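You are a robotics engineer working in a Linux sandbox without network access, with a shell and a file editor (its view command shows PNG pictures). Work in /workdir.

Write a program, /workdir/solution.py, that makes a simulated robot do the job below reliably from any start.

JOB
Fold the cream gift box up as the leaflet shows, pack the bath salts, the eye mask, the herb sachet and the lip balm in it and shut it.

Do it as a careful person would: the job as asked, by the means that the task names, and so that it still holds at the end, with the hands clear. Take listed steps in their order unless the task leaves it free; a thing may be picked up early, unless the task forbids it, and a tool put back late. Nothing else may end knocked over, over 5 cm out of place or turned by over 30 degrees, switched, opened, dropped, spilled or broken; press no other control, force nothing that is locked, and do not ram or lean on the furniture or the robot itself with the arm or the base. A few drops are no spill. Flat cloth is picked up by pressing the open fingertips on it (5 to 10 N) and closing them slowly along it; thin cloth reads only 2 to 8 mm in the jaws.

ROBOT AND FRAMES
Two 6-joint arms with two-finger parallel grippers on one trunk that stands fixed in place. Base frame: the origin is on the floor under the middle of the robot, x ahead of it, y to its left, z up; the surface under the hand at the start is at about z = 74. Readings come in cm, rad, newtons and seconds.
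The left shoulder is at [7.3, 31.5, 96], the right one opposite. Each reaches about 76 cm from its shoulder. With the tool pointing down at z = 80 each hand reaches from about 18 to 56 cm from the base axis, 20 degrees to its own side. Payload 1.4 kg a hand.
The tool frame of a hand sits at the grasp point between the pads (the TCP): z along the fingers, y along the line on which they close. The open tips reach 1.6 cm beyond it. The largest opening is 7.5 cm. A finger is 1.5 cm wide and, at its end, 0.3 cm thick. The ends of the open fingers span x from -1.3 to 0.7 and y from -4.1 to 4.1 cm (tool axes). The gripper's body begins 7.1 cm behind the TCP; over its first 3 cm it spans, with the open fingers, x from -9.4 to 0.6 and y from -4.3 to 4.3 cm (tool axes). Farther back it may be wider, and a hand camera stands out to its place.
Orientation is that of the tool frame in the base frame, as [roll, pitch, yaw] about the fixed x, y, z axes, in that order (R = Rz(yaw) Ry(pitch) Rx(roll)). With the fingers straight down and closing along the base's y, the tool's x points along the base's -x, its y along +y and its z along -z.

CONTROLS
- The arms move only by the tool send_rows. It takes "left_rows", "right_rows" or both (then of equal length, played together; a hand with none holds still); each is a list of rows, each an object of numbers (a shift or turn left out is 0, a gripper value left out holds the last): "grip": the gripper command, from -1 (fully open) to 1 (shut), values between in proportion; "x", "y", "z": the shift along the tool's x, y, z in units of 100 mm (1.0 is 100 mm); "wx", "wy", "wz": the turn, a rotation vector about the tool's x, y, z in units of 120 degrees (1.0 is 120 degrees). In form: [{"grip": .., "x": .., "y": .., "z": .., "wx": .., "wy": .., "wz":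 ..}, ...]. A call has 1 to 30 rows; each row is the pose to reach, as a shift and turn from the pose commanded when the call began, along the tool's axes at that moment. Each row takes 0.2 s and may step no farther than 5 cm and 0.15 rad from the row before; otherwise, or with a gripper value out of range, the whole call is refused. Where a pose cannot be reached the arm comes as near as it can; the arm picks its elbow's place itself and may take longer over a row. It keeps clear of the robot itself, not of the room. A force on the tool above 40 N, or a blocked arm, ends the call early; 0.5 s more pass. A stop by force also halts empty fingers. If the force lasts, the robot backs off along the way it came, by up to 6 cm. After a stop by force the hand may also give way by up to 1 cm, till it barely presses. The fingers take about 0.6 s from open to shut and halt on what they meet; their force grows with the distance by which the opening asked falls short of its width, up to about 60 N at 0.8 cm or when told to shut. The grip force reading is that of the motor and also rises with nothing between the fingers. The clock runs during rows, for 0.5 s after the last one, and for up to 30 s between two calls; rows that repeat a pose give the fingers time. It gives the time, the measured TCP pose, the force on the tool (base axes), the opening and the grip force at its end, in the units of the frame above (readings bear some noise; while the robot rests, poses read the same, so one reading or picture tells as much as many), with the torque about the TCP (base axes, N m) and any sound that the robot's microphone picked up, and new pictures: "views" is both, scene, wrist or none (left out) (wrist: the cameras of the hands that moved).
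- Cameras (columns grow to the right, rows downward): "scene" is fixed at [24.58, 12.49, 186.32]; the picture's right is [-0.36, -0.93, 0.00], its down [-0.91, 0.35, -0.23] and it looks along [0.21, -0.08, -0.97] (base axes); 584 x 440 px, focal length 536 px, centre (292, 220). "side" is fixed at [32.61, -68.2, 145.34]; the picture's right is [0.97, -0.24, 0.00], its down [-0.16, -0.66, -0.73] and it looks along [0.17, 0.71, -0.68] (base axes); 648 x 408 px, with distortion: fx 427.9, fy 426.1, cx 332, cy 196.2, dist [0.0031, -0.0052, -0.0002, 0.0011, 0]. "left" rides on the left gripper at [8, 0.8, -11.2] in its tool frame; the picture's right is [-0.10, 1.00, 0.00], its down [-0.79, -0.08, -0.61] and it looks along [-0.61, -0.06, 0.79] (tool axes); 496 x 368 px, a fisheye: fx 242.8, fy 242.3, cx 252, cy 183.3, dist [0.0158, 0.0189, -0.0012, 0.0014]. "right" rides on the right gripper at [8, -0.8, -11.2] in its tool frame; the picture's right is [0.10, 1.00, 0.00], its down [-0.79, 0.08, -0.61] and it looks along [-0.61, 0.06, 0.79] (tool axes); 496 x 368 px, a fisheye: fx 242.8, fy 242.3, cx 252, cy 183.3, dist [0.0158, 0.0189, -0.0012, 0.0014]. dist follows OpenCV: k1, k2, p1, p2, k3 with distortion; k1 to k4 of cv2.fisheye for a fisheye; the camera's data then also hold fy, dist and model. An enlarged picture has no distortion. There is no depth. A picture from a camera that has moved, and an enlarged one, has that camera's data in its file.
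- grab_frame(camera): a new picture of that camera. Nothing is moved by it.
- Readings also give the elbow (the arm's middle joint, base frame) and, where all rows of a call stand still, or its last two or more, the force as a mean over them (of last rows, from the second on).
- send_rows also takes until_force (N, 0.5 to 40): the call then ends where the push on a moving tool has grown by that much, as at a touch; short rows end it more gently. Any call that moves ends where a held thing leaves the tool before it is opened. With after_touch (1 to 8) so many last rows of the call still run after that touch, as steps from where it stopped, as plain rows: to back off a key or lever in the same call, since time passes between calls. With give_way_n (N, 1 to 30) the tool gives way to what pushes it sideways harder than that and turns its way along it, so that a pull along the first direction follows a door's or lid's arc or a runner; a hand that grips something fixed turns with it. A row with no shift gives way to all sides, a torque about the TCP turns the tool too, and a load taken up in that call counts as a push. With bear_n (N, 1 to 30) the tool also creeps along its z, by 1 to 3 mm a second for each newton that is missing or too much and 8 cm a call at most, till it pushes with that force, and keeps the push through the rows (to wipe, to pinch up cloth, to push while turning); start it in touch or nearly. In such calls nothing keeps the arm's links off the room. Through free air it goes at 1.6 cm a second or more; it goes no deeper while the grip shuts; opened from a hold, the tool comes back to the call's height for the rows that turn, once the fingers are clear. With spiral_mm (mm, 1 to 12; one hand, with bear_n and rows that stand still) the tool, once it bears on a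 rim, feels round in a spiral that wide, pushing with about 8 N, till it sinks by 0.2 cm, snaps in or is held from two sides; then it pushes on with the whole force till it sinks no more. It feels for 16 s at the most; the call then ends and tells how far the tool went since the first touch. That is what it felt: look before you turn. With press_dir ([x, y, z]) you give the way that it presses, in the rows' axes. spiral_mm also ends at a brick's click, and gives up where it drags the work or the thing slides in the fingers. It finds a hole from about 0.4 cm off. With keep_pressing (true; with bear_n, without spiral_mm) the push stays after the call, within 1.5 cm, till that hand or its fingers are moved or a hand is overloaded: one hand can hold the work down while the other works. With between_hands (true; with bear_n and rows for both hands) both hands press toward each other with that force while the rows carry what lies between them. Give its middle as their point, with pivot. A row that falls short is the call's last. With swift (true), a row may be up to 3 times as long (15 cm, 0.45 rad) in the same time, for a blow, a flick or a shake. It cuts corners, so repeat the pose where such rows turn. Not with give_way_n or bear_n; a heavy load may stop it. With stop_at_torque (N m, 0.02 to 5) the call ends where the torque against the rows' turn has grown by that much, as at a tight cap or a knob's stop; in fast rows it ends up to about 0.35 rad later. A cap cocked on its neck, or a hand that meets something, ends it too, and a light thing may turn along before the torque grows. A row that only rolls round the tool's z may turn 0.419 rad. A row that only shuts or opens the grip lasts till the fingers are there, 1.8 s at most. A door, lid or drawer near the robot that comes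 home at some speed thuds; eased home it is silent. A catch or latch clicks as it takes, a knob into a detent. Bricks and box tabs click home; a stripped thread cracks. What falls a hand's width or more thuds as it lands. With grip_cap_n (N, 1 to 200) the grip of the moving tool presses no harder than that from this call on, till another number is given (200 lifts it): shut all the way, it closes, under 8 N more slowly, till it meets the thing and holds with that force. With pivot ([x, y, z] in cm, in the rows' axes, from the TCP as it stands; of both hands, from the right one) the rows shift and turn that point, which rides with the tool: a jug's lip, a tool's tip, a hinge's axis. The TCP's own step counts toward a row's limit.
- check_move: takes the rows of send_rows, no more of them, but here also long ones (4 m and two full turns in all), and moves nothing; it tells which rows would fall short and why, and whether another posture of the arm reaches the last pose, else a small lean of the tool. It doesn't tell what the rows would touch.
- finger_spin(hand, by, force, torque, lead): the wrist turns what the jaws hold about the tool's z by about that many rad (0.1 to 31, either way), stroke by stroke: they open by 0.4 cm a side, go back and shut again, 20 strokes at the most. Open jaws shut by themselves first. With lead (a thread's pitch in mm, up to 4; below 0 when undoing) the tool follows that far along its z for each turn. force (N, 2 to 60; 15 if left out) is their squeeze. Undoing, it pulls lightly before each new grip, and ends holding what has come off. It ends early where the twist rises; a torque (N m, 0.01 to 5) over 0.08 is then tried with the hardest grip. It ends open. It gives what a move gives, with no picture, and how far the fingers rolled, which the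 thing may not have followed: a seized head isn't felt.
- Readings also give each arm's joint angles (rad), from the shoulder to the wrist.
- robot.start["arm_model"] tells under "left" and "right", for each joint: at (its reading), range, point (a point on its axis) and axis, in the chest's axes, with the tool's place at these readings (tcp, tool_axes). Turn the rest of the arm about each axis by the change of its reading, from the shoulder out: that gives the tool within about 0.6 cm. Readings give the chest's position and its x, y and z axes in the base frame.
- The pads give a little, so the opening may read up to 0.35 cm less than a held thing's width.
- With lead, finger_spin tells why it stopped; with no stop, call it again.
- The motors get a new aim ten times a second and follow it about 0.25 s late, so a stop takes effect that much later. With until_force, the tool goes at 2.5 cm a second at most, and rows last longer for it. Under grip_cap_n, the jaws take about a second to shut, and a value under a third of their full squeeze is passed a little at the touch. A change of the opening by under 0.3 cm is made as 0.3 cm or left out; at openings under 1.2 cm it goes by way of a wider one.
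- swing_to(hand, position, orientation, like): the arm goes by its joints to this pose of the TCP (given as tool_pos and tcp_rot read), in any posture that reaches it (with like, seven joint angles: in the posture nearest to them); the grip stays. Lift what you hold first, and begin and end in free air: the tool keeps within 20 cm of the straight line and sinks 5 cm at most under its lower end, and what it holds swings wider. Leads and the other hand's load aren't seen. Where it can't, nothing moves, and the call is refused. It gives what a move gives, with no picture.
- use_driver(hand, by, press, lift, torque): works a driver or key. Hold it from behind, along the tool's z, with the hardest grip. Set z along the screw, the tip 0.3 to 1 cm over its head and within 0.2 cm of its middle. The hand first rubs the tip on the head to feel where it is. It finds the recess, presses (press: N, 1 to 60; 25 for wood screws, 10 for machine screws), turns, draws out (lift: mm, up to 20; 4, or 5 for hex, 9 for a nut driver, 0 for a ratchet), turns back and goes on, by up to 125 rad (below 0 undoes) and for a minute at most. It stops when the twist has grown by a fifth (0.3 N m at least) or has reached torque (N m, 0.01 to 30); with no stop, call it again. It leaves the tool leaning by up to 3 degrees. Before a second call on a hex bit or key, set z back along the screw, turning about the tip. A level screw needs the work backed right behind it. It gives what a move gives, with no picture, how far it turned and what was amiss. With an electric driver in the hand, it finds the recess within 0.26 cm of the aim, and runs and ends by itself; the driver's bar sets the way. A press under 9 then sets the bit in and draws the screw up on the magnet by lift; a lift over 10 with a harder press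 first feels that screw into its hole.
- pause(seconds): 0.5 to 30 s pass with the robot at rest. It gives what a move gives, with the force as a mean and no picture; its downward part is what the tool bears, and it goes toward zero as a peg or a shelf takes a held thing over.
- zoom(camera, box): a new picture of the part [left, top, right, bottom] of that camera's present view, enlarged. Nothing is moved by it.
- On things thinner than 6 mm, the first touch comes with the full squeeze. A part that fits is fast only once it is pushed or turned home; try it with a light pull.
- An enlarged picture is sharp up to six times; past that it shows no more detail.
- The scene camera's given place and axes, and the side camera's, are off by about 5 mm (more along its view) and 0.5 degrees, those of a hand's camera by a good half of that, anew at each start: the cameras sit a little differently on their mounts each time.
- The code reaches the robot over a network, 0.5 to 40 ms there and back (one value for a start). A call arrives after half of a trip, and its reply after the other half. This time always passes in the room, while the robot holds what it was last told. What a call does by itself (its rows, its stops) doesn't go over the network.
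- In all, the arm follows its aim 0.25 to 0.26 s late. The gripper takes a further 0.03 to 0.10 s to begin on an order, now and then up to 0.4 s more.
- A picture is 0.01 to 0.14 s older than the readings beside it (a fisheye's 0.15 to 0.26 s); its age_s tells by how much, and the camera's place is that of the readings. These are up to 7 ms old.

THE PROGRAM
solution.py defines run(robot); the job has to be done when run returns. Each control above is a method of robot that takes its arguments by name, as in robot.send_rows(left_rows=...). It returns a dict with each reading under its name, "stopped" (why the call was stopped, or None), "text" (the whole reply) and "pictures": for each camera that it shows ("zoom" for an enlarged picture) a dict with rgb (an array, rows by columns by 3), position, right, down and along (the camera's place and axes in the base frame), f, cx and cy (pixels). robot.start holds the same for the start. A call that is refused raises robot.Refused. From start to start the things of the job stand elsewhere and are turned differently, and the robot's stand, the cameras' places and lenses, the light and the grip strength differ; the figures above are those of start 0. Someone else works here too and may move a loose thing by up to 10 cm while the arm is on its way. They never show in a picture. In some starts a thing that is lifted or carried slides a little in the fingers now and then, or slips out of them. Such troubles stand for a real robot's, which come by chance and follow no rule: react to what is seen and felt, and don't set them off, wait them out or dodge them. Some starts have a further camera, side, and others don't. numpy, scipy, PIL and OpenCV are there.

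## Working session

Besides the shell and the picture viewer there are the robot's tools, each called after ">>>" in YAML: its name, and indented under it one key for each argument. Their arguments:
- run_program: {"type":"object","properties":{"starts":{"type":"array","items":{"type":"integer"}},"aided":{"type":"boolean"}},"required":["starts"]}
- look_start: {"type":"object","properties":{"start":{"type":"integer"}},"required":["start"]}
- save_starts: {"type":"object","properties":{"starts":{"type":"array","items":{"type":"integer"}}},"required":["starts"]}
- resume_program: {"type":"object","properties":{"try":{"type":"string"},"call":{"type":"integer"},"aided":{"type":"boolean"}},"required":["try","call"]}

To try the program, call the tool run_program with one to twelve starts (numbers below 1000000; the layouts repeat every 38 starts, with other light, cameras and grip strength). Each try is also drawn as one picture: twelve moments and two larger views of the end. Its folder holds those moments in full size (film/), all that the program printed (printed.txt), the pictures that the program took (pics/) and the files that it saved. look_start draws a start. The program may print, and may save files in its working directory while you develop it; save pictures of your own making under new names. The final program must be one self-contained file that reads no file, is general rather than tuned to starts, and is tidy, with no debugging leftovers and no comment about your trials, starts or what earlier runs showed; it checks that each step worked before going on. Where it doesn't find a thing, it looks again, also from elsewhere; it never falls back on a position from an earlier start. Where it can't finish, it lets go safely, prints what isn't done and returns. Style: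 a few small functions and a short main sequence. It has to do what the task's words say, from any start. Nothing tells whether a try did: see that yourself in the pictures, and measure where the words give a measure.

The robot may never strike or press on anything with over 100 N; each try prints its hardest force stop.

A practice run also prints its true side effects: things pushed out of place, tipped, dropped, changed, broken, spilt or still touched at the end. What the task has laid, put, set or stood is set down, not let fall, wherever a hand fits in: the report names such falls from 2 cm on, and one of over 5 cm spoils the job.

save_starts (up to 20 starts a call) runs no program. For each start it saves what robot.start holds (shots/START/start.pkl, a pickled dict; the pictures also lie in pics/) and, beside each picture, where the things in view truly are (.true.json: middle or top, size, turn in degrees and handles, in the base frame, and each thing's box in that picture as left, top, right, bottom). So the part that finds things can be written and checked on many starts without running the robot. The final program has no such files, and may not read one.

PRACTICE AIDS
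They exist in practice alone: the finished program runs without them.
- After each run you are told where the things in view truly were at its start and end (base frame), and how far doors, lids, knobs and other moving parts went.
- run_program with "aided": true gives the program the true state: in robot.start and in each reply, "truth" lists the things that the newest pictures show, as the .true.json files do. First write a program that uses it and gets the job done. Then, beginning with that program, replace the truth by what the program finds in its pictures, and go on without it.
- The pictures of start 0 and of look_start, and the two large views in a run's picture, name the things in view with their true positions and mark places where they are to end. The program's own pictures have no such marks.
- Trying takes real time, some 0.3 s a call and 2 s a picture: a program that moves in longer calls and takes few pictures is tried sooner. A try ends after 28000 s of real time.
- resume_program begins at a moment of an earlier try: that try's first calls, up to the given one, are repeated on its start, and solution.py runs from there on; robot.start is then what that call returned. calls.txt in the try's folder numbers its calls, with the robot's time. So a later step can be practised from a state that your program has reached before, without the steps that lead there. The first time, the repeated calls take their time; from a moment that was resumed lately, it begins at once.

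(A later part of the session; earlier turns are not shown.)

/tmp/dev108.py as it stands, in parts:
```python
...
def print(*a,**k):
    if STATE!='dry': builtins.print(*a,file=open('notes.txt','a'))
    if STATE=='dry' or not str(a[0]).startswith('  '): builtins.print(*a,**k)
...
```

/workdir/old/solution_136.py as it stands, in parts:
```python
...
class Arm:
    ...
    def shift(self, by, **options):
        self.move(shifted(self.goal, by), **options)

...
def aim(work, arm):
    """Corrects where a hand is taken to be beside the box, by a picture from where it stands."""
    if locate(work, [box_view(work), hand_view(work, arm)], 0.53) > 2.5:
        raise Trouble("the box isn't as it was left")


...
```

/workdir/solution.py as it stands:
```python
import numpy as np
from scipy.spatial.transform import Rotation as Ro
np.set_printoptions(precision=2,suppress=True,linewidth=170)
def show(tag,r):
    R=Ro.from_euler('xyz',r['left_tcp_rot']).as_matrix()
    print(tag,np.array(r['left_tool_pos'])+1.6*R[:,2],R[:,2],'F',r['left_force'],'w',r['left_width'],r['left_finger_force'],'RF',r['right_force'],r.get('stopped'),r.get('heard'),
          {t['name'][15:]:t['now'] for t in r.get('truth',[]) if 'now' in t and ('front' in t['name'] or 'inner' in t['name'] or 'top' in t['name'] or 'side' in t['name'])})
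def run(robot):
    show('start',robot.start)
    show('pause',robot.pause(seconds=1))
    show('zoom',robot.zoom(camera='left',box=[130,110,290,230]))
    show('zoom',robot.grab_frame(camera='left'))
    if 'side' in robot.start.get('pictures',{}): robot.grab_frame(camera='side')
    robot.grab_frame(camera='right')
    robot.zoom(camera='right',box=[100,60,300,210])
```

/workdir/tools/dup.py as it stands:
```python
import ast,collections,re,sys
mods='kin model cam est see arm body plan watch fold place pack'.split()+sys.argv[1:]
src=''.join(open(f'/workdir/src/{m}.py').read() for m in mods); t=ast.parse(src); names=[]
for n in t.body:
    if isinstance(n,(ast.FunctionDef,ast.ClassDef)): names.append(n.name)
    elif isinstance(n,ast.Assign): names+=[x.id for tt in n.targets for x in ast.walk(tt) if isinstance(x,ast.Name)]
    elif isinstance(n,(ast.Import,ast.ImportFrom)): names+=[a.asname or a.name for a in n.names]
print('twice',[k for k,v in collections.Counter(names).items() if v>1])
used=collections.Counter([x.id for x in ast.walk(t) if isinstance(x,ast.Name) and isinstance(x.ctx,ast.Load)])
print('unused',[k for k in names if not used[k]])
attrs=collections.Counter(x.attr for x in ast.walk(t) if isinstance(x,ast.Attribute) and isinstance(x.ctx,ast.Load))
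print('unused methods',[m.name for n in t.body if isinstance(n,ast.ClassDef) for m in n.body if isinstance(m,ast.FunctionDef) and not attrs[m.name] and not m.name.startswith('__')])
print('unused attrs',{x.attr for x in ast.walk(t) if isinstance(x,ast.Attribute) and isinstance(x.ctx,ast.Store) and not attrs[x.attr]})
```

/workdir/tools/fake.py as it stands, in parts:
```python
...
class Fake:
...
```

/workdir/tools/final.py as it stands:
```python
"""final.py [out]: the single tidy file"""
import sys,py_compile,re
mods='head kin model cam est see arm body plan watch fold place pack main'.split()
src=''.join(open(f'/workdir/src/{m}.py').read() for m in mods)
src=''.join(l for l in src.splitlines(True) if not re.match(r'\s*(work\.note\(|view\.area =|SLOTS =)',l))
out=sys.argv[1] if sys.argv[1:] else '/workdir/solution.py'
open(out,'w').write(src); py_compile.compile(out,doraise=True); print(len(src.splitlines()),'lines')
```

```bash
cd /workdir && python3 tools/final.py && python3 tools/dup.py main && cp solution.py old/solution_138.py && cp -r src old/src_138 && diff old/solution_136.py solution.py; cat > /tmp/t.py <<'E'
import sys,runpy,numpy as np
sys.path.insert(0,'/workdir/tools')
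from fake import Fake
class Soft(Fake):
    """measured = commanded + sag; a stop makes commanded = measured"""
    stops=(); n=0; sag=np.array([0,0,1.5])
    def send_rows(s,**kw):
        s.n+=1; r=Fake.send_rows(s,**kw)
        for h in('left','right'): r[h+'_tool_pos']=np.array(s.st[h+'_tool_pos'])+s.sag
        if s.n in s.stops:
            for h in('left','right'): s.st[h+'_tool_pos']=r[h+'_tool_pos']
            r['stopped']='stopped in row 2 (left hand): the held thing left the tool; the commanded pose is now the measured one'
        return r
for f in('old/solution_136.py','solution.py'):
    M=runpy.run_path('/workdir/'+f)
    for stops in((),(2,),(2,3),(2,4),(2,3,4)):
        r=Soft(0); r.stops=stops; w=M['Work'](r); L,R=w.arms
        R.shift([0,0,-3],push=(0,0,-10)); L.shift([0,0,-5],push=(0,0,-8),pace=1)
        print(f,stops,r.n,[round(float(np.linalg.norm(a.aim[:3,3]-1.6*a.aim[:3,2]-r.st[a.hand+'_tool_pos'])),2) for a in w.arms])
E
python3 /tmp/t.py
```

```text
2405 lines
twice ['Step']
unused ['SLOTS', 'run']
unused methods []
unused attrs {'__doc__', 'area'}
794a795
>                 self.aim = self.read_pose
800c801
<                 self.aim, steps, slips = self.read_pose, part[int(done[1]) - 1 if done else 0:] + steps, slips + 1
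---
>                 steps, slips = part[int(done[1]) - 1 if done else 0:] + steps, slips + 1
1641a1643
>                 park(work, arm.partner)
old/solution_136.py () 2 [0.0, 0.0]
old/solution_136.py (2,) 4 [0.0, 0.0]
old/solution_136.py (2, 3) 6 [1.5, 0.0]
old/solution_136.py (2, 4) 6 [0.0, 0.0]
old/solution_136.py (2, 3, 4) 8 [1.5, 1.5]
solution.py () 2 [0.0, 0.0]
solution.py (2,) 4 [0.0, 0.0]
solution.py (2, 3) 6 [0.0, 0.0]
solution.py (2, 4) 6 [0.0, 0.0]
solution.py (2, 3, 4) 8 [0.0, 0.0]
```

>>> run_program:
  starts: [2042,2043,2044,2045,2046,2047,2048,2049,2050,2051,2052,2053]

```text
start 2042: the program ran to its end; ended at 1359 s after 794 calls; force stops 0; side effects: none; picture: runs/138_start2042/film.png
truly, at the start (base frame, cm): cream gift box middle [47.2, -3.9, 74.1], turned 174.0 degrees; bath salts middle [41.8, 20.5, 76.2], turned -20.0 degrees; cream gift box inside top [47.2, -4.1, 74.3], turned 174.0 degrees; eye mask middle [45.2, 27.3, 76.1], turned -25.0 degrees; herb sachet middle [51.2, 41.3, 76.1], turned -26.0 degrees; lip balm middle [47.8, 34.4, 76.2], turned -19.0 degrees; cream gift box right side middle [36.1, -2.9, 74.1], turned to 0.0 degrees (shut 90.0, open 0.0); cream gift box right back ear middle [35.1, -13.1, 74.1], turned to 0.0 degrees (shut 90.0, open 0.0); cream gift box right front ear middle [37.1, 7.6, 74.1], turned to -0.0 degrees (shut 90.0, open 0.0); cream gift box back wall middle [46.2, -14.3, 74.1], turned to -0.0 degrees (shut 90.0, open 0.0); cream gift box right lid wing middle [35.2, -23.4, 74.1], turned to 0.0 degrees (shut 90.0, open 0.0); cream gift box front wall middle [48.2, 6.4, 74.1], turned to -0.0 degrees (shut 90.0, open 0.0); cream gift box wall top middle [48.4, 9.2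, 74.1], turned to -0.0 degrees (shut 90.0, open 0.0); cream gift box inner wall middle [48.7, 11.9, 74.1], turned to 0.0 degrees (shut 90.0, open 0.0); cream gift box lid middle [45.2, -24.1, 74.1], turned to 0.0 degrees (shut 90.0, open 0.0); cream gift box left side middle [58.2, -5.0, 74.1], turned to 0.0 degrees (shut 90.0, open 0.0)
truly, at the end (base frame, cm): cream gift box middle [42.6, -8.2, 74.1], turned 142.0 degrees; bath salts middle [47.7, -8.2, 75.3], turned -39.0 degrees; cream gift box inside top [42.5, -8.3, 74.3], turned 142.0 degrees; eye mask middle [41.6, -3.6, 75.2], turned -38.0 degrees; herb sachet middle [43.9, -13.2, 75.2], turned -38.0 degrees; lip balm middle [37.8, -8.4, 75.3], turned -39.0 degrees; gift board middle [46.3, 30.9, 74.6], turned -23.0 degrees; cream gift box left back ear middle [42.6, -17.8, 76.6], turned to 89.5 degrees (shut 90.0, open 0.0); cream gift box back wall middle [37.7, -14.5, 76.6], turned to 87.6 degrees (shut 90.0, open 0.0); cream gift box right back ear middle [33.3, -10.5, 76.6], turned to 89.5 degrees (shut 90.0, open 0.0); cream gift box lid middle [42.2, -8.8, 78.7], turned to 95.0 degrees (shut 90.0, open 0.0); cream gift box left lid wing middle [48.8, -13.7, 76.8], turned to 88.7 degrees (shut 90.0, open 0.0); cream gift box left side middle [49.5, -13.5, 76.6], turned to 89.7 degrees (shut 90.0, open 0.0); cream gift box right lid wing middle [35.8, -3.5, 76.8], turned to 87.9 degrees (shut 90.0, open 0.0); cream gift box right side middle [35.8, -2.9, 76.6], turned to 89.7 degrees (shut 90.0, open 0.0)
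truly, parts that move: cream gift box right side turns from 90 (shut) to 0 (open) degrees: 0 at the start, 0 to 135.6 on the way, 89.7 at the end; cream gift box right back ear turns from 90 (shut) to 0 (open) degrees: 0 at the start, -2.3 to 147.9 on the way, 89.5 at the end; cream gift box right front ear turns from 90 (shut) to 0 (open) degrees: -0 at the start, -2.3 to 151.3 on the way, 89.6 at the end; cream gift box back wall turns from 90 (shut) to 0 (open) degrees: -0 at the start, -1.7 to 90.5 on the way, 87.6 at the end; cream gift box right lid wing turns from 90 (shut) to 0 (open) degrees: 0 at the start, 0 to 146.7 on the way, 87.9 at the end; cream gift box front wall turns from 90 (shut) to 0 (open) degrees: -0 at the start, -5 to 90.5 on the way, 89.5 at the end; cream gift box wall top turns from 90 (shut) to 0 (open) degrees: -0 at the start, -0.2 to 81.2 on the way, 80.8 at the end; cream gift box inner wall turns from 90 (shut) to 0 (open) degrees: 0 at the start, 0 to 120.9 on the way, 98.2 at the end
The box is folded, packed and shut.

start 2043: the program ran to its end; ended at 1408 s after 792 calls; force stops 0; side effects: none; picture: runs/138_start2043/film.png
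truly, at the start (base frame, cm): cream gift box middle [35.6, -18.7, 74.1], turned -175.0 degrees; bath salts middle [34.0, 14.2, 76.2], turned -88.0 degrees; cream gift box inside top [35.6, -18.9, 74.3], turned -175.0 degrees; eye mask middle [41.6, 13.7, 76.1], turned -93.0 degrees; herb sachet middle [56.8, 13.4, 76.1], turned -94.0 degrees; lip balm middle [49.2, 13.9, 76.2], turned -87.0 degrees; cream gift box front wall middle [34.7, -8.3, 74.1], turned to -0.0 degrees (shut 90.0, open 0.0); cream gift box right side middle [24.5, -19.6, 74.1], turned to -0.0 degrees (shut 90.0, open 0.0); cream gift box back wall middle [36.5, -29.0, 74.1], turned to -0.0 degrees (shut 90.0, open 0.0); cream gift box left side middle [46.7, -17.7, 74.1], turned to 0.0 degrees (shut 90.0, open 0.0); cream gift box wall top middle [34.5, -5.6, 74.1], turned to -0.0 degrees (shut 90.0, open 0.0); cream gift box right front ear middle [23.6, -9.2, 74.1], turned to -0.0 degrees (shut 90.0, open 0.0); cream gift box left front ear middle [45.8, -7.3, 74.1], turned to -0.0 degrees (shut 90.0, open 0.0); cream gift box inner wall middle [34.2, -2.8, 74.1], turned to 0.0 degrees (shut 90.0, open 0.0); cream gift box right back ear middle [25.4, -29.9, 74.1], turned to 0.0 degrees (shut 90.0, open 0.0); cream gift box left back ear middle [47.5, -28.0, 74.1], turned to 0.0 degrees (shut 90.0, open 0.0)
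truly, at the end (base frame, cm): cream gift box middle [42.0, -9.1, 74.1], turned 142.0 degrees; bath salts middle [46.4, -9.0, 75.3], turned 142.0 degrees; cream gift box inside top [41.9, -9.2, 74.3], turned 142.0 degrees; eye mask middle [40.5, -4.3, 75.2], turned -39.0 degrees; herb sachet middle [43.4, -14.0, 75.2], turned -37.0 degrees; lip balm middle [37.0, -9.5, 75.3], turned -38.0 degrees; cream gift box left back ear middle [42.0, -18.7, 76.6], turned to 89.4 degrees (shut 90.0, open 0.0); cream gift box back wall middle [37.0, -15.4, 76.6], turned to 87.6 degrees (shut 90.0, open 0.0); cream gift box right back ear middle [32.6, -11.5, 76.6], turned to 89.5 degrees (shut 90.0, open 0.0); cream gift box lid middle [41.5, -9.6, 78.7], turned to 95.0 degrees (shut 90.0, open 0.0); cream gift box left lid wing middle [48.2, -14.5, 76.8], turned to 88.7 degrees (shut 90.0, open 0.0); gift board middle [45.4, 14.0, 74.6], turned -91.0 degrees; cream gift box left side middle [48.8, -14.4, 76.6], turned to 89.7 degrees (shut 90.0, open 0.0); cream gift box right lid wing middle [35.2, -4.4, 76.8], turned to 88.7 degrees (shut 90.0, open 0.0); cream gift box right side middle [35.1, -3.8, 76.6], turned to 89.7 degrees (shut 90.0, open 0.0)
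truly, parts that move: cream gift box front wall turns from 90 (shut) to 0 (open) degrees: -0 at the start, -7.5 to 90.6 on the way, 89.5 at the end; cream gift box right side turns from 90 (shut) to 0 (open) degrees: -0 at the start, -0 to 138.7 on the way, 89.7 at the end; cream gift box back wall turns from 90 (shut) to 0 (open) degrees: -0 at the start, -1.6 to 90.5 on the way, 87.6 at the end; cream gift box left side turns from 90 (shut) to 0 (open) degrees: 0 at the start, 0 to 138.9 on the way, 89.7 at the end; cream gift box wall top turns from 90 (shut) to 0 (open) degrees: -0 at the start, -0.2 to 81.4 on the way, 81.1 at the end; cream gift box right front ear turns from 90 (shut) to 0 (open) degrees: -0 at the start, -8.7 to 151.4 on the way, 89.6 at the end; cream gift box left front ear turns from 90 (shut) to 0 (open) degrees: -0 at the start, -9 to 130.7 on the way, 89.6 at the end; cream gift box inner wall turns from 90 (shut) to 0 (open) degrees: 0 at the start, 0 to 122.2 on the way, 97.9 at the end
The box is folded, packed and shut.

start 2044: the program ran to its end; ended at 1370 s after 783 calls; force stops 0; side effects: none; picture: runs/138_start2044/film.png
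truly, at the start (base frame, cm): cream gift box middle [47.5, -8.5, 74.1], turned 164.0 degrees; bath salts middle [53.5, 19.5, 76.2], turned 46.0 degrees; cream gift box inside top [47.5, -8.7, 74.3], turned 164.0 degrees; eye mask middle [48.6, 25.3, 76.1], turned 41.0 degrees; herb sachet middle [38.4, 36.5, 76.1], turned 40.0 degrees; lip balm middle [43.2, 30.6, 76.2], turned 47.0 degrees; cream gift box right side middle [36.8, -5.4, 74.1], turned to 0.0 degrees (shut 90.0, open 0.0); cream gift box right back ear middle [34.0, -15.3, 74.1], turned to 0.0 degrees (shut 90.0, open 0.0); cream gift box right front ear middle [39.8, 4.7, 74.1], turned to -0.0 degrees (shut 90.0, open 0.0); cream gift box right lid wing middle [32.1, -25.4, 74.1], turned to 0.0 degrees (shut 90.0, open 0.0); cream gift box back wall middle [44.6, -18.5, 74.1], turned to -0.0 degrees (shut 90.0, open 0.0); gift board middle [45.8, 27.8, 74.6], turned 43.0 degrees; cream gift box front wall middle [50.4, 1.5, 74.1], turned to -0.0 degrees (shut 90.0, open 0.0); cream gift box wall top middle [51.2, 4.1, 74.1], turned to -0.0 degrees (shut 90.0, open 0.0); cream gift box lid middle [41.9, -27.9, 74.1], turned to 0.0 degrees (shut 90.0, open 0.0); cream gift box inner wall middle [51.9, 6.8, 74.1], turned to 0.0 degrees (shut 90.0, open 0.0)
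truly, at the end (base frame, cm): cream gift box middle [42.9, -8.6, 74.1], turned 144.0 degrees; bath salts middle [47.4, -8.1, 75.3], turned -36.0 degrees; cream gift box inside top [42.8, -8.8, 74.3], turned 144.0 degrees; eye mask middle [41.5, -3.6, 75.2], turned -37.0 degrees; herb sachet middle [44.1, -13.5, 75.2], turned -37.0 degrees; lip balm middle [38.1, -8.9, 75.3], turned -36.0 degrees; gift board middle [45.8, 27.8, 74.6], turned 43.0 degrees; cream gift box left back ear middle [43.1, -18.2, 76.6], turned to 89.4 degrees (shut 90.0, open 0.0); cream gift box back wall middle [38.1, -15.1, 76.6], turned to 87.6 degrees (shut 90.0, open 0.0); cream gift box right back ear middle [33.6, -11.2, 76.6], turned to 89.4 degrees (shut 90.0, open 0.0); cream gift box lid middle [42.5, -9.2, 78.7], turned to 95.0 degrees (shut 90.0, open 0.0); cream gift box left lid wing middle [49.2, -13.9, 76.8], turned to 88.6 degrees (shut 90.0, open 0.0); cream gift box left side middle [49.9, -13.8, 76.6], turned to 89.7 degrees (shut 90.0, open 0.0); cream gift box right lid wing middle [36.0, -4.1, 76.8], turned to 88.6 degrees (shut 90.0, open 0.0); cream gift box right side middle [35.9, -3.5, 76.6], turned to 89.7 degrees (shut 90.0, open 0.0)
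truly, parts that move: cream gift box right side turns from 90 (shut) to 0 (open) degrees: 0 at the start, 0 to 139.5 on the way, 89.7 at the end; cream gift box right back ear turns from 90 (shut) to 0 (open) degrees: 0 at the start, -10.3 to 151.8 on the way, 89.4 at the end; cream gift box right front ear turns from 90 (shut) to 0 (open) degrees: -0 at the start, -10.3 to 147.9 on the way, 89.6 at the end; cream gift box right lid wing turns from 90 (shut) to 0 (open) degrees: 0 at the start, 0 to 153.3 on the way, 88.6 at the end; cream gift box back wall turns from 90 (shut) to 0 (open) degrees: -0 at the start, -1.6 to 90.5 on the way, 87.6 at the end; cream gift box front wall turns from 90 (shut) to 0 (open) degrees: -0 at the start, -7.2 to 90.5 on the way, 89.5 at the end; cream gift box wall top turns from 90 (shut) to 0 (open) degrees: -0 at the start, -0.2 to 81.2 on the way, 80.9 at the end; cream gift box lid turns from 90 (shut) to 0 (open) degrees: 0 at the start, -0.6 to 95 on the way, 95 at the end
The box is folded, packed and shut.

start 2045: the program ran to its end; ended at 1408 s after 842 calls; force stops 0; side effects: none; picture: runs/138_start2045/film.png
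truly, at the start (base frame, cm): cream gift box middle [52.5, -17.8, 74.1], turned 39.0 degrees; bath salts middle [50.3, 17.4, 76.2], turned -81.0 degrees; cream gift box inside top [52.4, -17.7, 74.3], turned 39.0 degrees; eye mask middle [57.9, 17.8, 76.1], turned -86.0 degrees; herb sachet middle [73.0, 19.4, 76.1], turned -87.0 degrees; lip balm middle [65.4, 19.0, 76.2], turned -80.0 degrees; cream gift box lid flap middle [34.0, 5.3, 74.1], turned to 0.0 degrees (shut 90.0, open 0.0); cream gift box left lid wing middle [31.8, -8.1, 74.1], turned to 0.0 degrees (shut 90.0, open 0.0); cream gift box right lid wing middle [47.5, 4.5, 74.1], turned to 0.0 degrees (shut 90.0, open 0.0); cream gift box left back ear middle [37.4, -16.7, 74.1], turned to 0.0 degrees (shut 90.0, open 0.0); cream gift box lid middle [39.9, -2.0, 74.1], turned to 0.0 degrees (shut 90.0, open 0.0); cream gift box back wall middle [46.0, -9.7, 74.1], turned to -0.0 degrees (shut 90.0, open 0.0); gift board middle [61.6, 18.6, 74.6], turned -84.0 degrees; cream gift box left side middle [43.8, -24.8, 74.1], turned to -0.0 degrees (shut 90.0, open 0.0); cream gift box right back ear middle [54.7, -2.8, 74.1], turned to 0.0 degrees (shut 90.0, open 0.0); cream gift box left front ear middle [50.4, -33.0, 74.1], turned to -0.0 degrees (shut 90.0, open 0.0)
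truly, at the end (base frame, cm): cream gift box middle [43.6, -8.1, 74.1], turned 145.0 degrees; bath salts middle [39.0, -8.7, 75.3], turned -34.0 degrees; cream gift box inside top [43.5, -8.2, 74.3], turned 145.0 degrees; eye mask middle [45.1, -12.6, 75.2], turned -34.0 degrees; herb sachet middle [49.0, -7.7, 75.2], turned -36.0 degrees; lip balm middle [42.5, -3.6, 75.3], turned -35.0 degrees; cream gift box left back ear middle [44.2, -17.7, 76.6], turned to 89.4 degrees (shut 90.0, open 0.0); cream gift box back wall middle [39.1, -14.7, 76.6], turned to 87.6 degrees (shut 90.0, open 0.0); cream gift box right back ear middle [34.4, -11.0, 76.6], turned to 89.4 degrees (shut 90.0, open 0.0); cream gift box lid middle [43.2, -8.6, 78.7], turned to 95.0 degrees (shut 90.0, open 0.0); cream gift box left lid wing middle [50.1, -13.1, 76.8], turned to 88.9 degrees (shut 90.0, open 0.0); cream gift box left side middle [50.7, -13.0, 76.6], turned to 89.7 degrees (shut 90.0, open 0.0); cream gift box right lid wing middle [36.6, -3.8, 76.8], turned to 88.8 degrees (shut 90.0, open 0.0); cream gift box right side middle [36.5, -3.1, 76.6], turned to 89.7 degrees (shut 90.0, open 0.0)
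truly, parts that move: cream gift box lid flap turns from 90 (shut) to 0 (open) degrees: 0 at the start, -17 to 113.6 on the way, 84.7 at the end; cream gift box left lid wing turns from 90 (shut) to 0 (open) degrees: 0 at the start, 0 to 154.2 on the way, 88.9 at the end; cream gift box right lid wing turns from 90 (shut) to 0 (open) degrees: 0 at the start, 0 to 154.7 on the way, 88.8 at the end; cream gift box left back ear turns from 90 (shut) to 0 (open) degrees: 0 at the start, -5.3 to 149.7 on the way, 89.4 at the end; cream gift box lid turns from 90 (shut) to 0 (open) degrees: 0 at the start, -1 to 95 on the way, 95 at the end; cream gift box back wall turns from 90 (shut) to 0 (open) degrees: -0 at the start, -2 to 90.5 on the way, 87.6 at the end; cream gift box left side turns from 90 (shut) to 0 (open) degrees: -0 at the start, -0 to 137.1 on the way, 89.7 at the end; cream gift box right back ear turns from 90 (shut) to 0 (open) degrees: 0 at the start, -15.8 to 153.3 on the way, 89.4 at the end
The box is folded, packed and shut.

start 2046: the program ran to its end; ended at 1348 s after 793 calls; force stops 0; side effects: none; picture: runs/138_start2046/film.png
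truly, at the start (base frame, cm): cream gift box middle [41.0, -9.7, 74.1], turned -145.0 degrees; bath salts middle [43.7, 38.2, 76.2], turned -146.0 degrees; cream gift box inside top [41.1, -9.9, 74.3], turned -145.0 degrees; eye mask middle [47.3, 31.5, 76.1], turned -151.0 degrees; herb sachet middle [55.2, 18.5, 76.1], turned -152.0 degrees; lip balm middle [51.6, 25.2, 76.2], turned -145.0 degrees; cream gift box right front ear middle [25.9, -7.4, 74.1], turned to -0.0 degrees (shut 90.0, open 0.0); cream gift box wall top middle [33.5, 1.1, 74.1], turned to -0.0 degrees (shut 90.0, open 0.0); cream gift box inner wall middle [31.9, 3.3, 74.1], turned to 0.0 degrees (shut 90.0, open 0.0); cream gift box front wall middle [35.1, -1.2, 74.1], turned to -0.0 degrees (shut 90.0, open 0.0); cream gift box right side middle [31.9, -16.1, 74.1], turned to 0.0 degrees (shut 90.0, open 0.0); cream gift box left front ear middle [44.1, 5.2, 74.1], turned to -0.0 degrees (shut 90.0, open 0.0); cream gift box right back ear middle [37.8, -24.5, 74.1], turned to 0.0 degrees (shut 90.0, open 0.0); cream gift box left side middle [50.1, -3.4, 74.1], turned to 0.0 degrees (shut 90.0, open 0.0); cream gift box back wall middle [46.9, -18.2, 74.1], turned to -0.0 degrees (shut 90.0, open 0.0); cream gift box left back ear middle [56.0, -11.9, 74.1], turned to 0.0 degrees (shut 90.0, open 0.0)
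truly, at the end (base frame, cm): cream gift box middle [41.3, -8.4, 74.1], turned 143.0 degrees; cream gift box inside top [41.2, -8.5, 74.3], turned 143.0 degrees; eye mask middle [40.5, -4.1, 75.2], turned 143.0 degrees; herb sachet middle [41.9, -13.0, 75.2], turned 142.0 degrees; lip balm middle [36.6, -8.7, 75.3], turned 143.0 degrees; gift board middle [49.7, 28.4, 74.6], turned -149.0 degrees; cream gift box left back ear middle [41.5, -18.0, 76.6], turned to 89.5 degrees (shut 90.0, open 0.0); cream gift box back wall middle [36.5, -14.8, 76.6], turned to 87.6 degrees (shut 90.0, open 0.0); cream gift box right back ear middle [32.0, -10.9, 76.6], turned to 89.5 degrees (shut 90.0, open 0.0); cream gift box lid middle [40.9, -8.9, 78.7], turned to 95.0 degrees (shut 90.0, open 0.0); cream gift box left lid wing middle [47.6, -13.7, 76.8], turned to 88.6 degrees (shut 90.0, open 0.0); cream gift box left side middle [48.2, -13.6, 76.6], turned to 89.7 degrees (shut 90.0, open 0.0); cream gift box right lid wing middle [34.4, -3.8, 76.8], turned to 87.9 degrees (shut 90.0, open 0.0)
truly, parts that move: cream gift box right front ear turns from 90 (shut) to 0 (open) degrees: -0 at the start, -3.9 to 153.8 on the way, 89.6 at the end; cream gift box wall top turns from 90 (shut) to 0 (open) degrees: -0 at the start, -0.3 to 80.6 on the way, 79.9 at the end; cream gift box inner wall turns from 90 (shut) to 0 (open) degrees: 0 at the start, 0 to 123.3 on the way, 99.1 at the end; cream gift box front wall turns from 90 (shut) to 0 (open) degrees: -0 at the start, -8.5 to 90.6 on the way, 89.5 at the end; cream gift box right side turns from 90 (shut) to 0 (open) degrees: 0 at the start, 0 to 136.4 on the way, 89.7 at the end; cream gift box left front ear turns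 from 90 (shut) to 0 (open) degrees: -0 at the start, -18.1 to 130.6 on the way, 89.6 at the end; cream gift box right back ear turns from 90 (shut) to 0 (open) degrees: 0 at the start, -3.9 to 147.3 on the way, 89.5 at the end; cream gift box left side turns from 90 (shut) to 0 (open) degrees: 0 at the start, 0 to 142.6 on the way, 89.7 at the end
The box is folded, packed and shut.

start 2047: the program ran to its end; ended at 1358 s after 812 calls; force stops 0; side effects: none; picture: runs/138_start2047/film.png
truly, at the start (base frame, cm): cream gift box middle [45.6, -23.3, 74.1], turned -176.0 degrees; bath salts middle [63.2, 19.8, 76.2], turned 70.0 degrees; cream gift box inside top [45.6, -23.4, 74.3], turned -176.0 degrees; eye mask middle [56.4, 23.2, 76.1], turned 65.0 degrees; herb sachet middle [42.5, 29.2, 76.1], turned 64.0 degrees; lip balm middle [49.3, 25.8, 76.2], turned 71.0 degrees; cream gift box right front ear middle [33.7, -13.6, 74.1], turned to -0.0 degrees (shut 90.0, open 0.0); cream gift box right side middle [34.5, -24.1, 74.1], turned to 0.0 degrees (shut 90.0, open 0.0); cream gift box front wall middle [44.8, -12.9, 74.1], turned to -0.0 degrees (shut 90.0, open 0.0); cream gift box wall top middle [44.6, -10.1, 74.1], turned to -0.0 degrees (shut 90.0, open 0.0); cream gift box inner wall middle [44.4, -7.4, 74.1], turned to 0.0 degrees (shut 90.0, open 0.0); cream gift box right back ear middle [35.2, -34.4, 74.1], turned to 0.0 degrees (shut 90.0, open 0.0); cream gift box left front ear middle [55.9, -12.0, 74.1], turned to -0.0 degrees (shut 90.0, open 0.0); cream gift box back wall middle [46.3, -33.6, 74.1], turned to -0.0 degrees (shut 90.0, open 0.0); cream gift box left side middle [56.7, -22.5, 74.1], turned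 to 0.0 degrees (shut 90.0, open 0.0); cream gift box right lid wing middle [37.0, -44.5, 74.1], turned to 0.0 degrees (shut 90.0, open 0.0)
truly, at the end (base frame, cm): cream gift box middle [41.5, -9.1, 74.1], turned 141.0 degrees; bath salts middle [46.4, -9.1, 75.3], turned -39.0 degrees; cream gift box inside top [41.4, -9.2, 74.3], turned 141.0 degrees; eye mask middle [40.5, -4.3, 75.2], turned -39.0 degrees; herb sachet middle [42.4, -13.8, 75.2], turned -39.0 degrees; lip balm middle [36.6, -9.3, 75.3], turned -39.0 degrees; cream gift box left back ear middle [41.4, -18.7, 76.6], turned to 89.4 degrees (shut 90.0, open 0.0); cream gift box back wall middle [36.5, -15.3, 76.6], turned to 87.6 degrees (shut 90.0, open 0.0); cream gift box right back ear middle [32.2, -11.3, 76.6], turned to 89.4 degrees (shut 90.0, open 0.0); gift board middle [52.8, 24.3, 74.6], turned 66.0 degrees; cream gift box lid middle [41.1, -9.6, 78.7], turned to 95.0 degrees (shut 90.0, open 0.0); cream gift box left lid wing middle [47.7, -14.6, 76.8], turned to 88.6 degrees (shut 90.0, open 0.0); cream gift box left side middle [48.3, -14.5, 76.6], turned to 89.7 degrees (shut 90.0, open 0.0); cream gift box right lid wing middle [34.8, -4.3, 76.8], turned to 87.9 degrees (shut 90.0, open 0.0); cream gift box right side middle [34.7, -3.7, 76.6], turned to 89.7 degrees (shut 90.0, open 0.0)
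truly, parts that move: cream gift box right front ear turns from 90 (shut) to 0 (open) degrees: -0 at the start, -6.4 to 149.7 on the way, 89.6 at the end; cream gift box right side turns from 90 (shut) to 0 (open) degrees: 0 at the start, 0 to 137.6 on the way, 89.7 at the end; cream gift box front wall turns from 90 (shut) to 0 (open) degrees: -0 at the start, -3.8 to 90.6 on the way, 89.5 at the end; cream gift box wall top turns from 90 (shut) to 0 (open) degrees: -0 at the start, -0.2 to 80.5 on the way, 80.1 at the end; cream gift box inner wall turns from 90 (shut) to 0 (open) degrees: 0 at the start, 0 to 123.9 on the way, 99 at the end; cream gift box right back ear turns from 90 (shut) to 0 (open) degrees: 0 at the start, -6.3 to 149.8 on the way, 89.4 at the end; cream gift box left front ear turns from 90 (shut) to 0 (open) degrees: -0 at the start, -7.2 to 132.8 on the way, 89.6 at the end; cream gift box back wall turns from 90 (shut) to 0 (open) degrees: -0 at the start, -1.7 to 90.5 on the way, 87.6 at the end
The box is folded, packed and shut.

start 2048: the program ran to its end; ended at 1392 s after 797 calls; force stops 0; side effects: none; picture: runs/138_start2048/film.png
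truly, at the start (base frame, cm): cream gift box middle [43.6, -20.2, 74.1], turned 176.0 degrees; bath salts middle [54.1, 27.1, 76.2], turned 138.0 degrees; cream gift box inside top [43.6, -20.4, 74.3], turned 176.0 degrees; eye mask middle [48.4, 22.0, 76.1], turned 133.0 degrees; herb sachet middle [37.6, 11.3, 76.1], turned 132.0 degrees; lip balm middle [43.3, 16.4, 76.2], turned 139.0 degrees; cream gift box right front ear middle [33.3, -9.0, 74.1], turned to -0.0 degrees (shut 90.0, open 0.0); cream gift box right side middle [32.5, -19.4, 74.1], turned to 0.0 degrees (shut 90.0, open 0.0); gift board middle [46.0, 19.0, 74.6], turned 135.0 degrees; cream gift box front wall middle [44.3, -9.9, 74.1], turned to -0.0 degrees (shut 90.0, open 0.0); cream gift box wall top middle [44.5, -7.1, 74.1], turned to -0.0 degrees (shut 90.0, open 0.0); cream gift box inner wall middle [44.7, -4.4, 74.1], turned to 0.0 degrees (shut 90.0, open 0.0); cream gift box right back ear middle [31.7, -29.7, 74.1], turned to 0.0 degrees (shut 90.0, open 0.0); cream gift box back wall middle [42.8, -30.6, 74.1], turned to -0.0 degrees (shut 90.0, open 0.0); cream gift box left front ear middle [55.4, -10.6, 74.1], turned to -0.0 degrees (shut 90.0, open 0.0); cream gift box left side middle [54.7, -21.1, 74.1], turned to 0.0 degrees (shut 90.0, open 0.0)
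truly, at the end (base frame, cm): cream gift box middle [41.0, -8.6, 74.1], turned 144.0 degrees; bath salts middle [39.7, -3.8, 75.3], turned 143.0 degrees; cream gift box inside top [40.9, -8.8, 74.3], turned 144.0 degrees; eye mask middle [46.3, -8.5, 75.2], turned 145.0 degrees; herb sachet middle [42.1, -13.2, 75.2], turned 144.0 degrees; lip balm middle [36.3, -8.9, 75.3], turned 145.0 degrees; cream gift box left back ear middle [41.4, -18.2, 76.6], turned to 89.4 degrees (shut 90.0, open 0.0); cream gift box back wall middle [36.3, -15.1, 76.6], turned to 87.6 degrees (shut 90.0, open 0.0); cream gift box right back ear middle [31.8, -11.3, 76.6], turned to 89.5 degrees (shut 90.0, open 0.0); gift board middle [46.0, 19.0, 74.6], turned 135.0 degrees; cream gift box lid middle [40.6, -9.2, 78.7], turned to 95.0 degrees (shut 90.0, open 0.0); cream gift box left lid wing middle [47.4, -13.9, 76.8], turned to 88.5 degrees (shut 90.0, open 0.0); cream gift box left side middle [48.0, -13.7, 76.6], turned to 89.7 degrees (shut 90.0, open 0.0); cream gift box right lid wing middle [34.1, -4.2, 76.8], turned to 88.6 degrees (shut 90.0, open 0.0); cream gift box right side middle [34.0, -3.5, 76.6], turned to 89.7 degrees (shut 90.0, open 0.0)
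truly, parts that move: cream gift box right front ear turns from 90 (shut) to 0 (open) degrees: -0 at the start, -11.1 to 148.2 on the way, 89.6 at the end; cream gift box right side turns from 90 (shut) to 0 (open) degrees: 0 at the start, 0 to 139.9 on the way, 89.7 at the end; cream gift box front wall turns from 90 (shut) to 0 (open) degrees: -0 at the start, -3.1 to 90.5 on the way, 89.5 at the end; cream gift box wall top turns from 90 (shut) to 0 (open) degrees: -0 at the start, -0.3 to 82.3 on the way, 81.8 at the end; cream gift box inner wall turns from 90 (shut) to 0 (open) degrees: 0 at the start, 0 to 127.3 on the way, 97.3 at the end; cream gift box right back ear turns from 90 (shut) to 0 (open) degrees: 0 at the start, -11.1 to 147.7 on the way, 89.5 at the end; cream gift box back wall turns from 90 (shut) to 0 (open) degrees: -0 at the start, -1.6 to 90.5 on the way, 87.6 at the end; cream gift box left front ear turns from 90 (shut) to 0 (open) degrees: -0 at the start, -10.2 to 145.6 on the way, 89.6 at the end
The box is folded, packed and shut.

start 2049: the program ran to its end; ended at 1288 s after 745 calls; force stops 0; side effects: none; picture: runs/138_start2049/film.png
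truly, at the start (base frame, cm): cream gift box middle [42.0, -22.7, 74.1], turned 145.0 degrees; bath salts middle [34.1, 30.8, 76.2], turned -132.0 degrees; cream gift box inside top [41.9, -22.8, 74.3], turned 145.0 degrees; eye mask middle [39.1, 25.1, 76.1], turned -137.0 degrees; herb sachet middle [49.8, 14.3, 76.1], turned -138.0 degrees; lip balm middle [44.8, 20.0, 76.2], turned -131.0 degrees; cream gift box right side middle [32.9, -16.3, 74.1], turned to 0.0 degrees (shut 90.0, open 0.0); cream gift box right front ear middle [38.9, -7.7, 74.1], turned to -0.0 degrees (shut 90.0, open 0.0); cream gift box right back ear middle [27.0, -24.8, 74.1], turned to 0.0 degrees (shut 90.0, open 0.0); cream gift box front wall middle [47.9, -14.2, 74.1], turned to -0.0 degrees (shut 90.0, open 0.0); gift board middle [42.1, 22.7, 74.6], turned -135.0 degrees; cream gift box wall top middle [49.5, -11.9, 74.1], turned to -0.0 degrees (shut 90.0, open 0.0); cream gift box inner wall middle [51.1, -9.6, 74.1], turned to -0.0 degrees (shut 90.0, open 0.0); cream gift box back wall middle [36.0, -31.2, 74.1], turned to -0.0 degrees (shut 90.0, open 0.0); cream gift box right lid wing middle [21.9, -33.7, 74.1], turned to 0.0 degrees (shut 90.0, open 0.0); cream gift box left side middle [51.1, -29.0, 74.1], turned to -0.0 degrees (shut 90.0, open 0.0)
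truly, at the end (base frame, cm): cream gift box middle [41.9, -8.8, 74.1], turned 142.0 degrees; bath salts middle [46.6, -8.1, 75.3], turned 141.0 degrees; cream gift box inside top [41.8, -8.9, 74.3], turned 142.0 degrees; eye mask middle [41.0, -4.1, 75.2], turned 142.0 degrees; herb sachet middle [43.1, -13.7, 75.2], turned 142.0 degrees; lip balm middle [37.1, -9.1, 75.3], turned 142.0 degrees; gift board middle [42.2, 22.7, 74.6], turned -135.0 degrees; cream gift box left back ear middle [41.9, -18.4, 76.6], turned to 89.5 degrees (shut 90.0, open 0.0); cream gift box back wall middle [37.0, -15.2, 76.6], turned to 87.6 degrees (shut 90.0, open 0.0); cream gift box right back ear middle [32.5, -11.2, 76.6], turned to 89.5 degrees (shut 90.0, open 0.0); cream gift box lid middle [41.4, -9.4, 78.7], turned to 95.0 degrees (shut 90.0, open 0.0); cream gift box left lid wing middle [48.1, -14.2, 76.8], turned to 88.6 degrees (shut 90.0, open 0.0); cream gift box left side middle [48.7, -14.1, 76.6], turned to 89.7 degrees (shut 90.0, open 0.0); cream gift box right lid wing middle [35.0, -4.1, 76.8], turned to 88.2 degrees (shut 90.0, open 0.0)
truly, parts that move: cream gift box right side turns from 90 (shut) to 0 (open) degrees: 0 at the start, 0 to 134.6 on the way, 89.7 at the end; cream gift box right front ear turns from 90 (shut) to 0 (open) degrees: -0 at the start, -0.8 to 153.7 on the way, 89.6 at the end; cream gift box right back ear turns from 90 (shut) to 0 (open) degrees: 0 at the start, -0.8 to 149.6 on the way, 89.5 at the end; cream gift box front wall turns from 90 (shut) to 0 (open) degrees: -0 at the start, -2.1 to 90.6 on the way, 89.5 at the end; cream gift box wall top turns from 90 (shut) to 0 (open) degrees: -0 at the start, -0.3 to 81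 on the way, 80.7 at the end; cream gift box inner wall turns from 90 (shut) to 0 (open) degrees: -0 at the start, -0 to 122.1 on the way, 98.3 at the end; cream gift box back wall turns from 90 (shut) to 0 (open) degrees: -0 at the start, -1.7 to 90.5 on the way, 87.6 at the end; cream gift box right lid wing turns from 90 (shut) to 0 (open) degrees: 0 at the start, 0 to 152.7 on the way, 88.2 at the end
The box is folded, packed and shut.

start 2050: the program ran to its end; ended at 1339 s after 775 calls; force stops 0; side effects: none; picture: runs/138_start2050/film.png
truly, at the start (base frame, cm): cream gift box middle [46.5, -4.2, 74.1], turned 163.0 degrees; bath salts middle [62.4, 18.2, 76.2], turned 35.0 degrees; cream gift box inside top [46.4, -4.3, 74.3], turned 163.0 degrees; eye mask middle [58.8, 24.9, 76.1], turned 30.0 degrees; herb sachet middle [50.7, 37.8, 76.1], turned 29.0 degrees; lip balm middle [54.4, 31.1, 76.2], turned 36.0 degrees; cream gift box right side middle [35.8, -0.9, 74.1], turned to -0.0 degrees (shut 90.0, open 0.0); cream gift box right back ear middle [32.8, -10.7, 74.1], turned to 0.0 degrees (shut 90.0, open 0.0); cream gift box right front ear middle [39.0, 9.2, 74.1], turned to -0.0 degrees (shut 90.0, open 0.0); cream gift box right lid wing middle [30.7, -20.8, 74.1], turned to 0.0 degrees (shut 90.0, open 0.0); gift board middle [56.4, 27.9, 74.6], turned 32.0 degrees; cream gift box back wall middle [43.4, -14.1, 74.1], turned to -0.0 degrees (shut 90.0, open 0.0); cream gift box front wall middle [49.5, 5.7, 74.1], turned to -0.0 degrees (shut 90.0, open 0.0); cream gift box wall top middle [50.4, 8.4, 74.1], turned to -0.0 degrees (shut 90.0, open 0.0); cream gift box inner wall middle [51.2, 11.0, 74.1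], turned to -0.0 degrees (shut 90.0, open 0.0); cream gift box lid middle [40.4, -23.5, 74.1], turned to -0.0 degrees (shut 90.0, open 0.0)
truly, at the end (base frame, cm): cream gift box middle [41.6, -9.2, 74.1], turned 143.0 degrees; bath salts middle [42.4, -13.6, 75.3], turned -37.0 degrees; cream gift box inside top [41.5, -9.3, 74.3], turned 143.0 degrees; eye mask middle [46.3, -8.8, 75.2], turned -38.0 degrees; herb sachet middle [40.3, -4.4, 75.2], turned -38.0 degrees; lip balm middle [36.8, -9.5, 75.3], turned -38.0 degrees; cream gift box left back ear middle [41.8, -18.8, 76.6], turned to 89.4 degrees (shut 90.0, open 0.0); cream gift box back wall middle [36.8, -15.6, 76.6], turned to 87.6 degrees (shut 90.0, open 0.0); cream gift box right back ear middle [32.3, -11.7, 76.6], turned to 89.5 degrees (shut 90.0, open 0.0); gift board middle [56.4, 27.9, 74.6], turned 32.0 degrees; cream gift box lid middle [41.2, -9.7, 78.7], turned to 95.0 degrees (shut 90.0, open 0.0); cream gift box left lid wing middle [47.9, -14.5, 76.8], turned to 88.8 degrees (shut 90.0, open 0.0); cream gift box left side middle [48.5, -14.4, 76.6], turned to 89.7 degrees (shut 90.0, open 0.0); cream gift box right lid wing middle [34.7, -4.6, 76.8], turned to 87.9 degrees (shut 90.0, open 0.0); cream gift box right side middle [34.7, -4.0, 76.6], turned to 89.7 degrees (shut 90.0, open 0.0)
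truly, parts that move: cream gift box right side turns from 90 (shut) to 0 (open) degrees: -0 at the start, -0 to 136.8 on the way, 89.7 at the end; cream gift box right back ear turns from 90 (shut) to 0 (open) degrees: 0 at the start, -4.6 to 151.5 on the way, 89.5 at the end; cream gift box right front ear turns from 90 (shut) to 0 (open) degrees: -0 at the start, -4.6 to 154.3 on the way, 89.6 at the end; cream gift box right lid wing turns from 90 (shut) to 0 (open) degrees: 0 at the start, 0 to 151.1 on the way, 87.9 at the end; cream gift box back wall turns from 90 (shut) to 0 (open) degrees: -0 at the start, -5.3 to 90.5 on the way, 87.6 at the end; cream gift box front wall turns from 90 (shut) to 0 (open) degrees: -0 at the start, -0.8 to 90.9 on the way, 89.5 at the end; cream gift box wall top turns from 90 (shut) to 0 (open) degrees: -0 at the start, -0.2 to 80.7 on the way, 80.4 at the end; cream gift box inner wall turns from 90 (shut) to 0 (open) degrees: -0 at the start, -0 to 121.5 on the way, 98.6 at the end
The box is folded, packed and shut.

start 2051: the program ran to its end; ended at 1492 s after 860 calls; force stops 0; side effects: none; picture: runs/138_start2051/film.png
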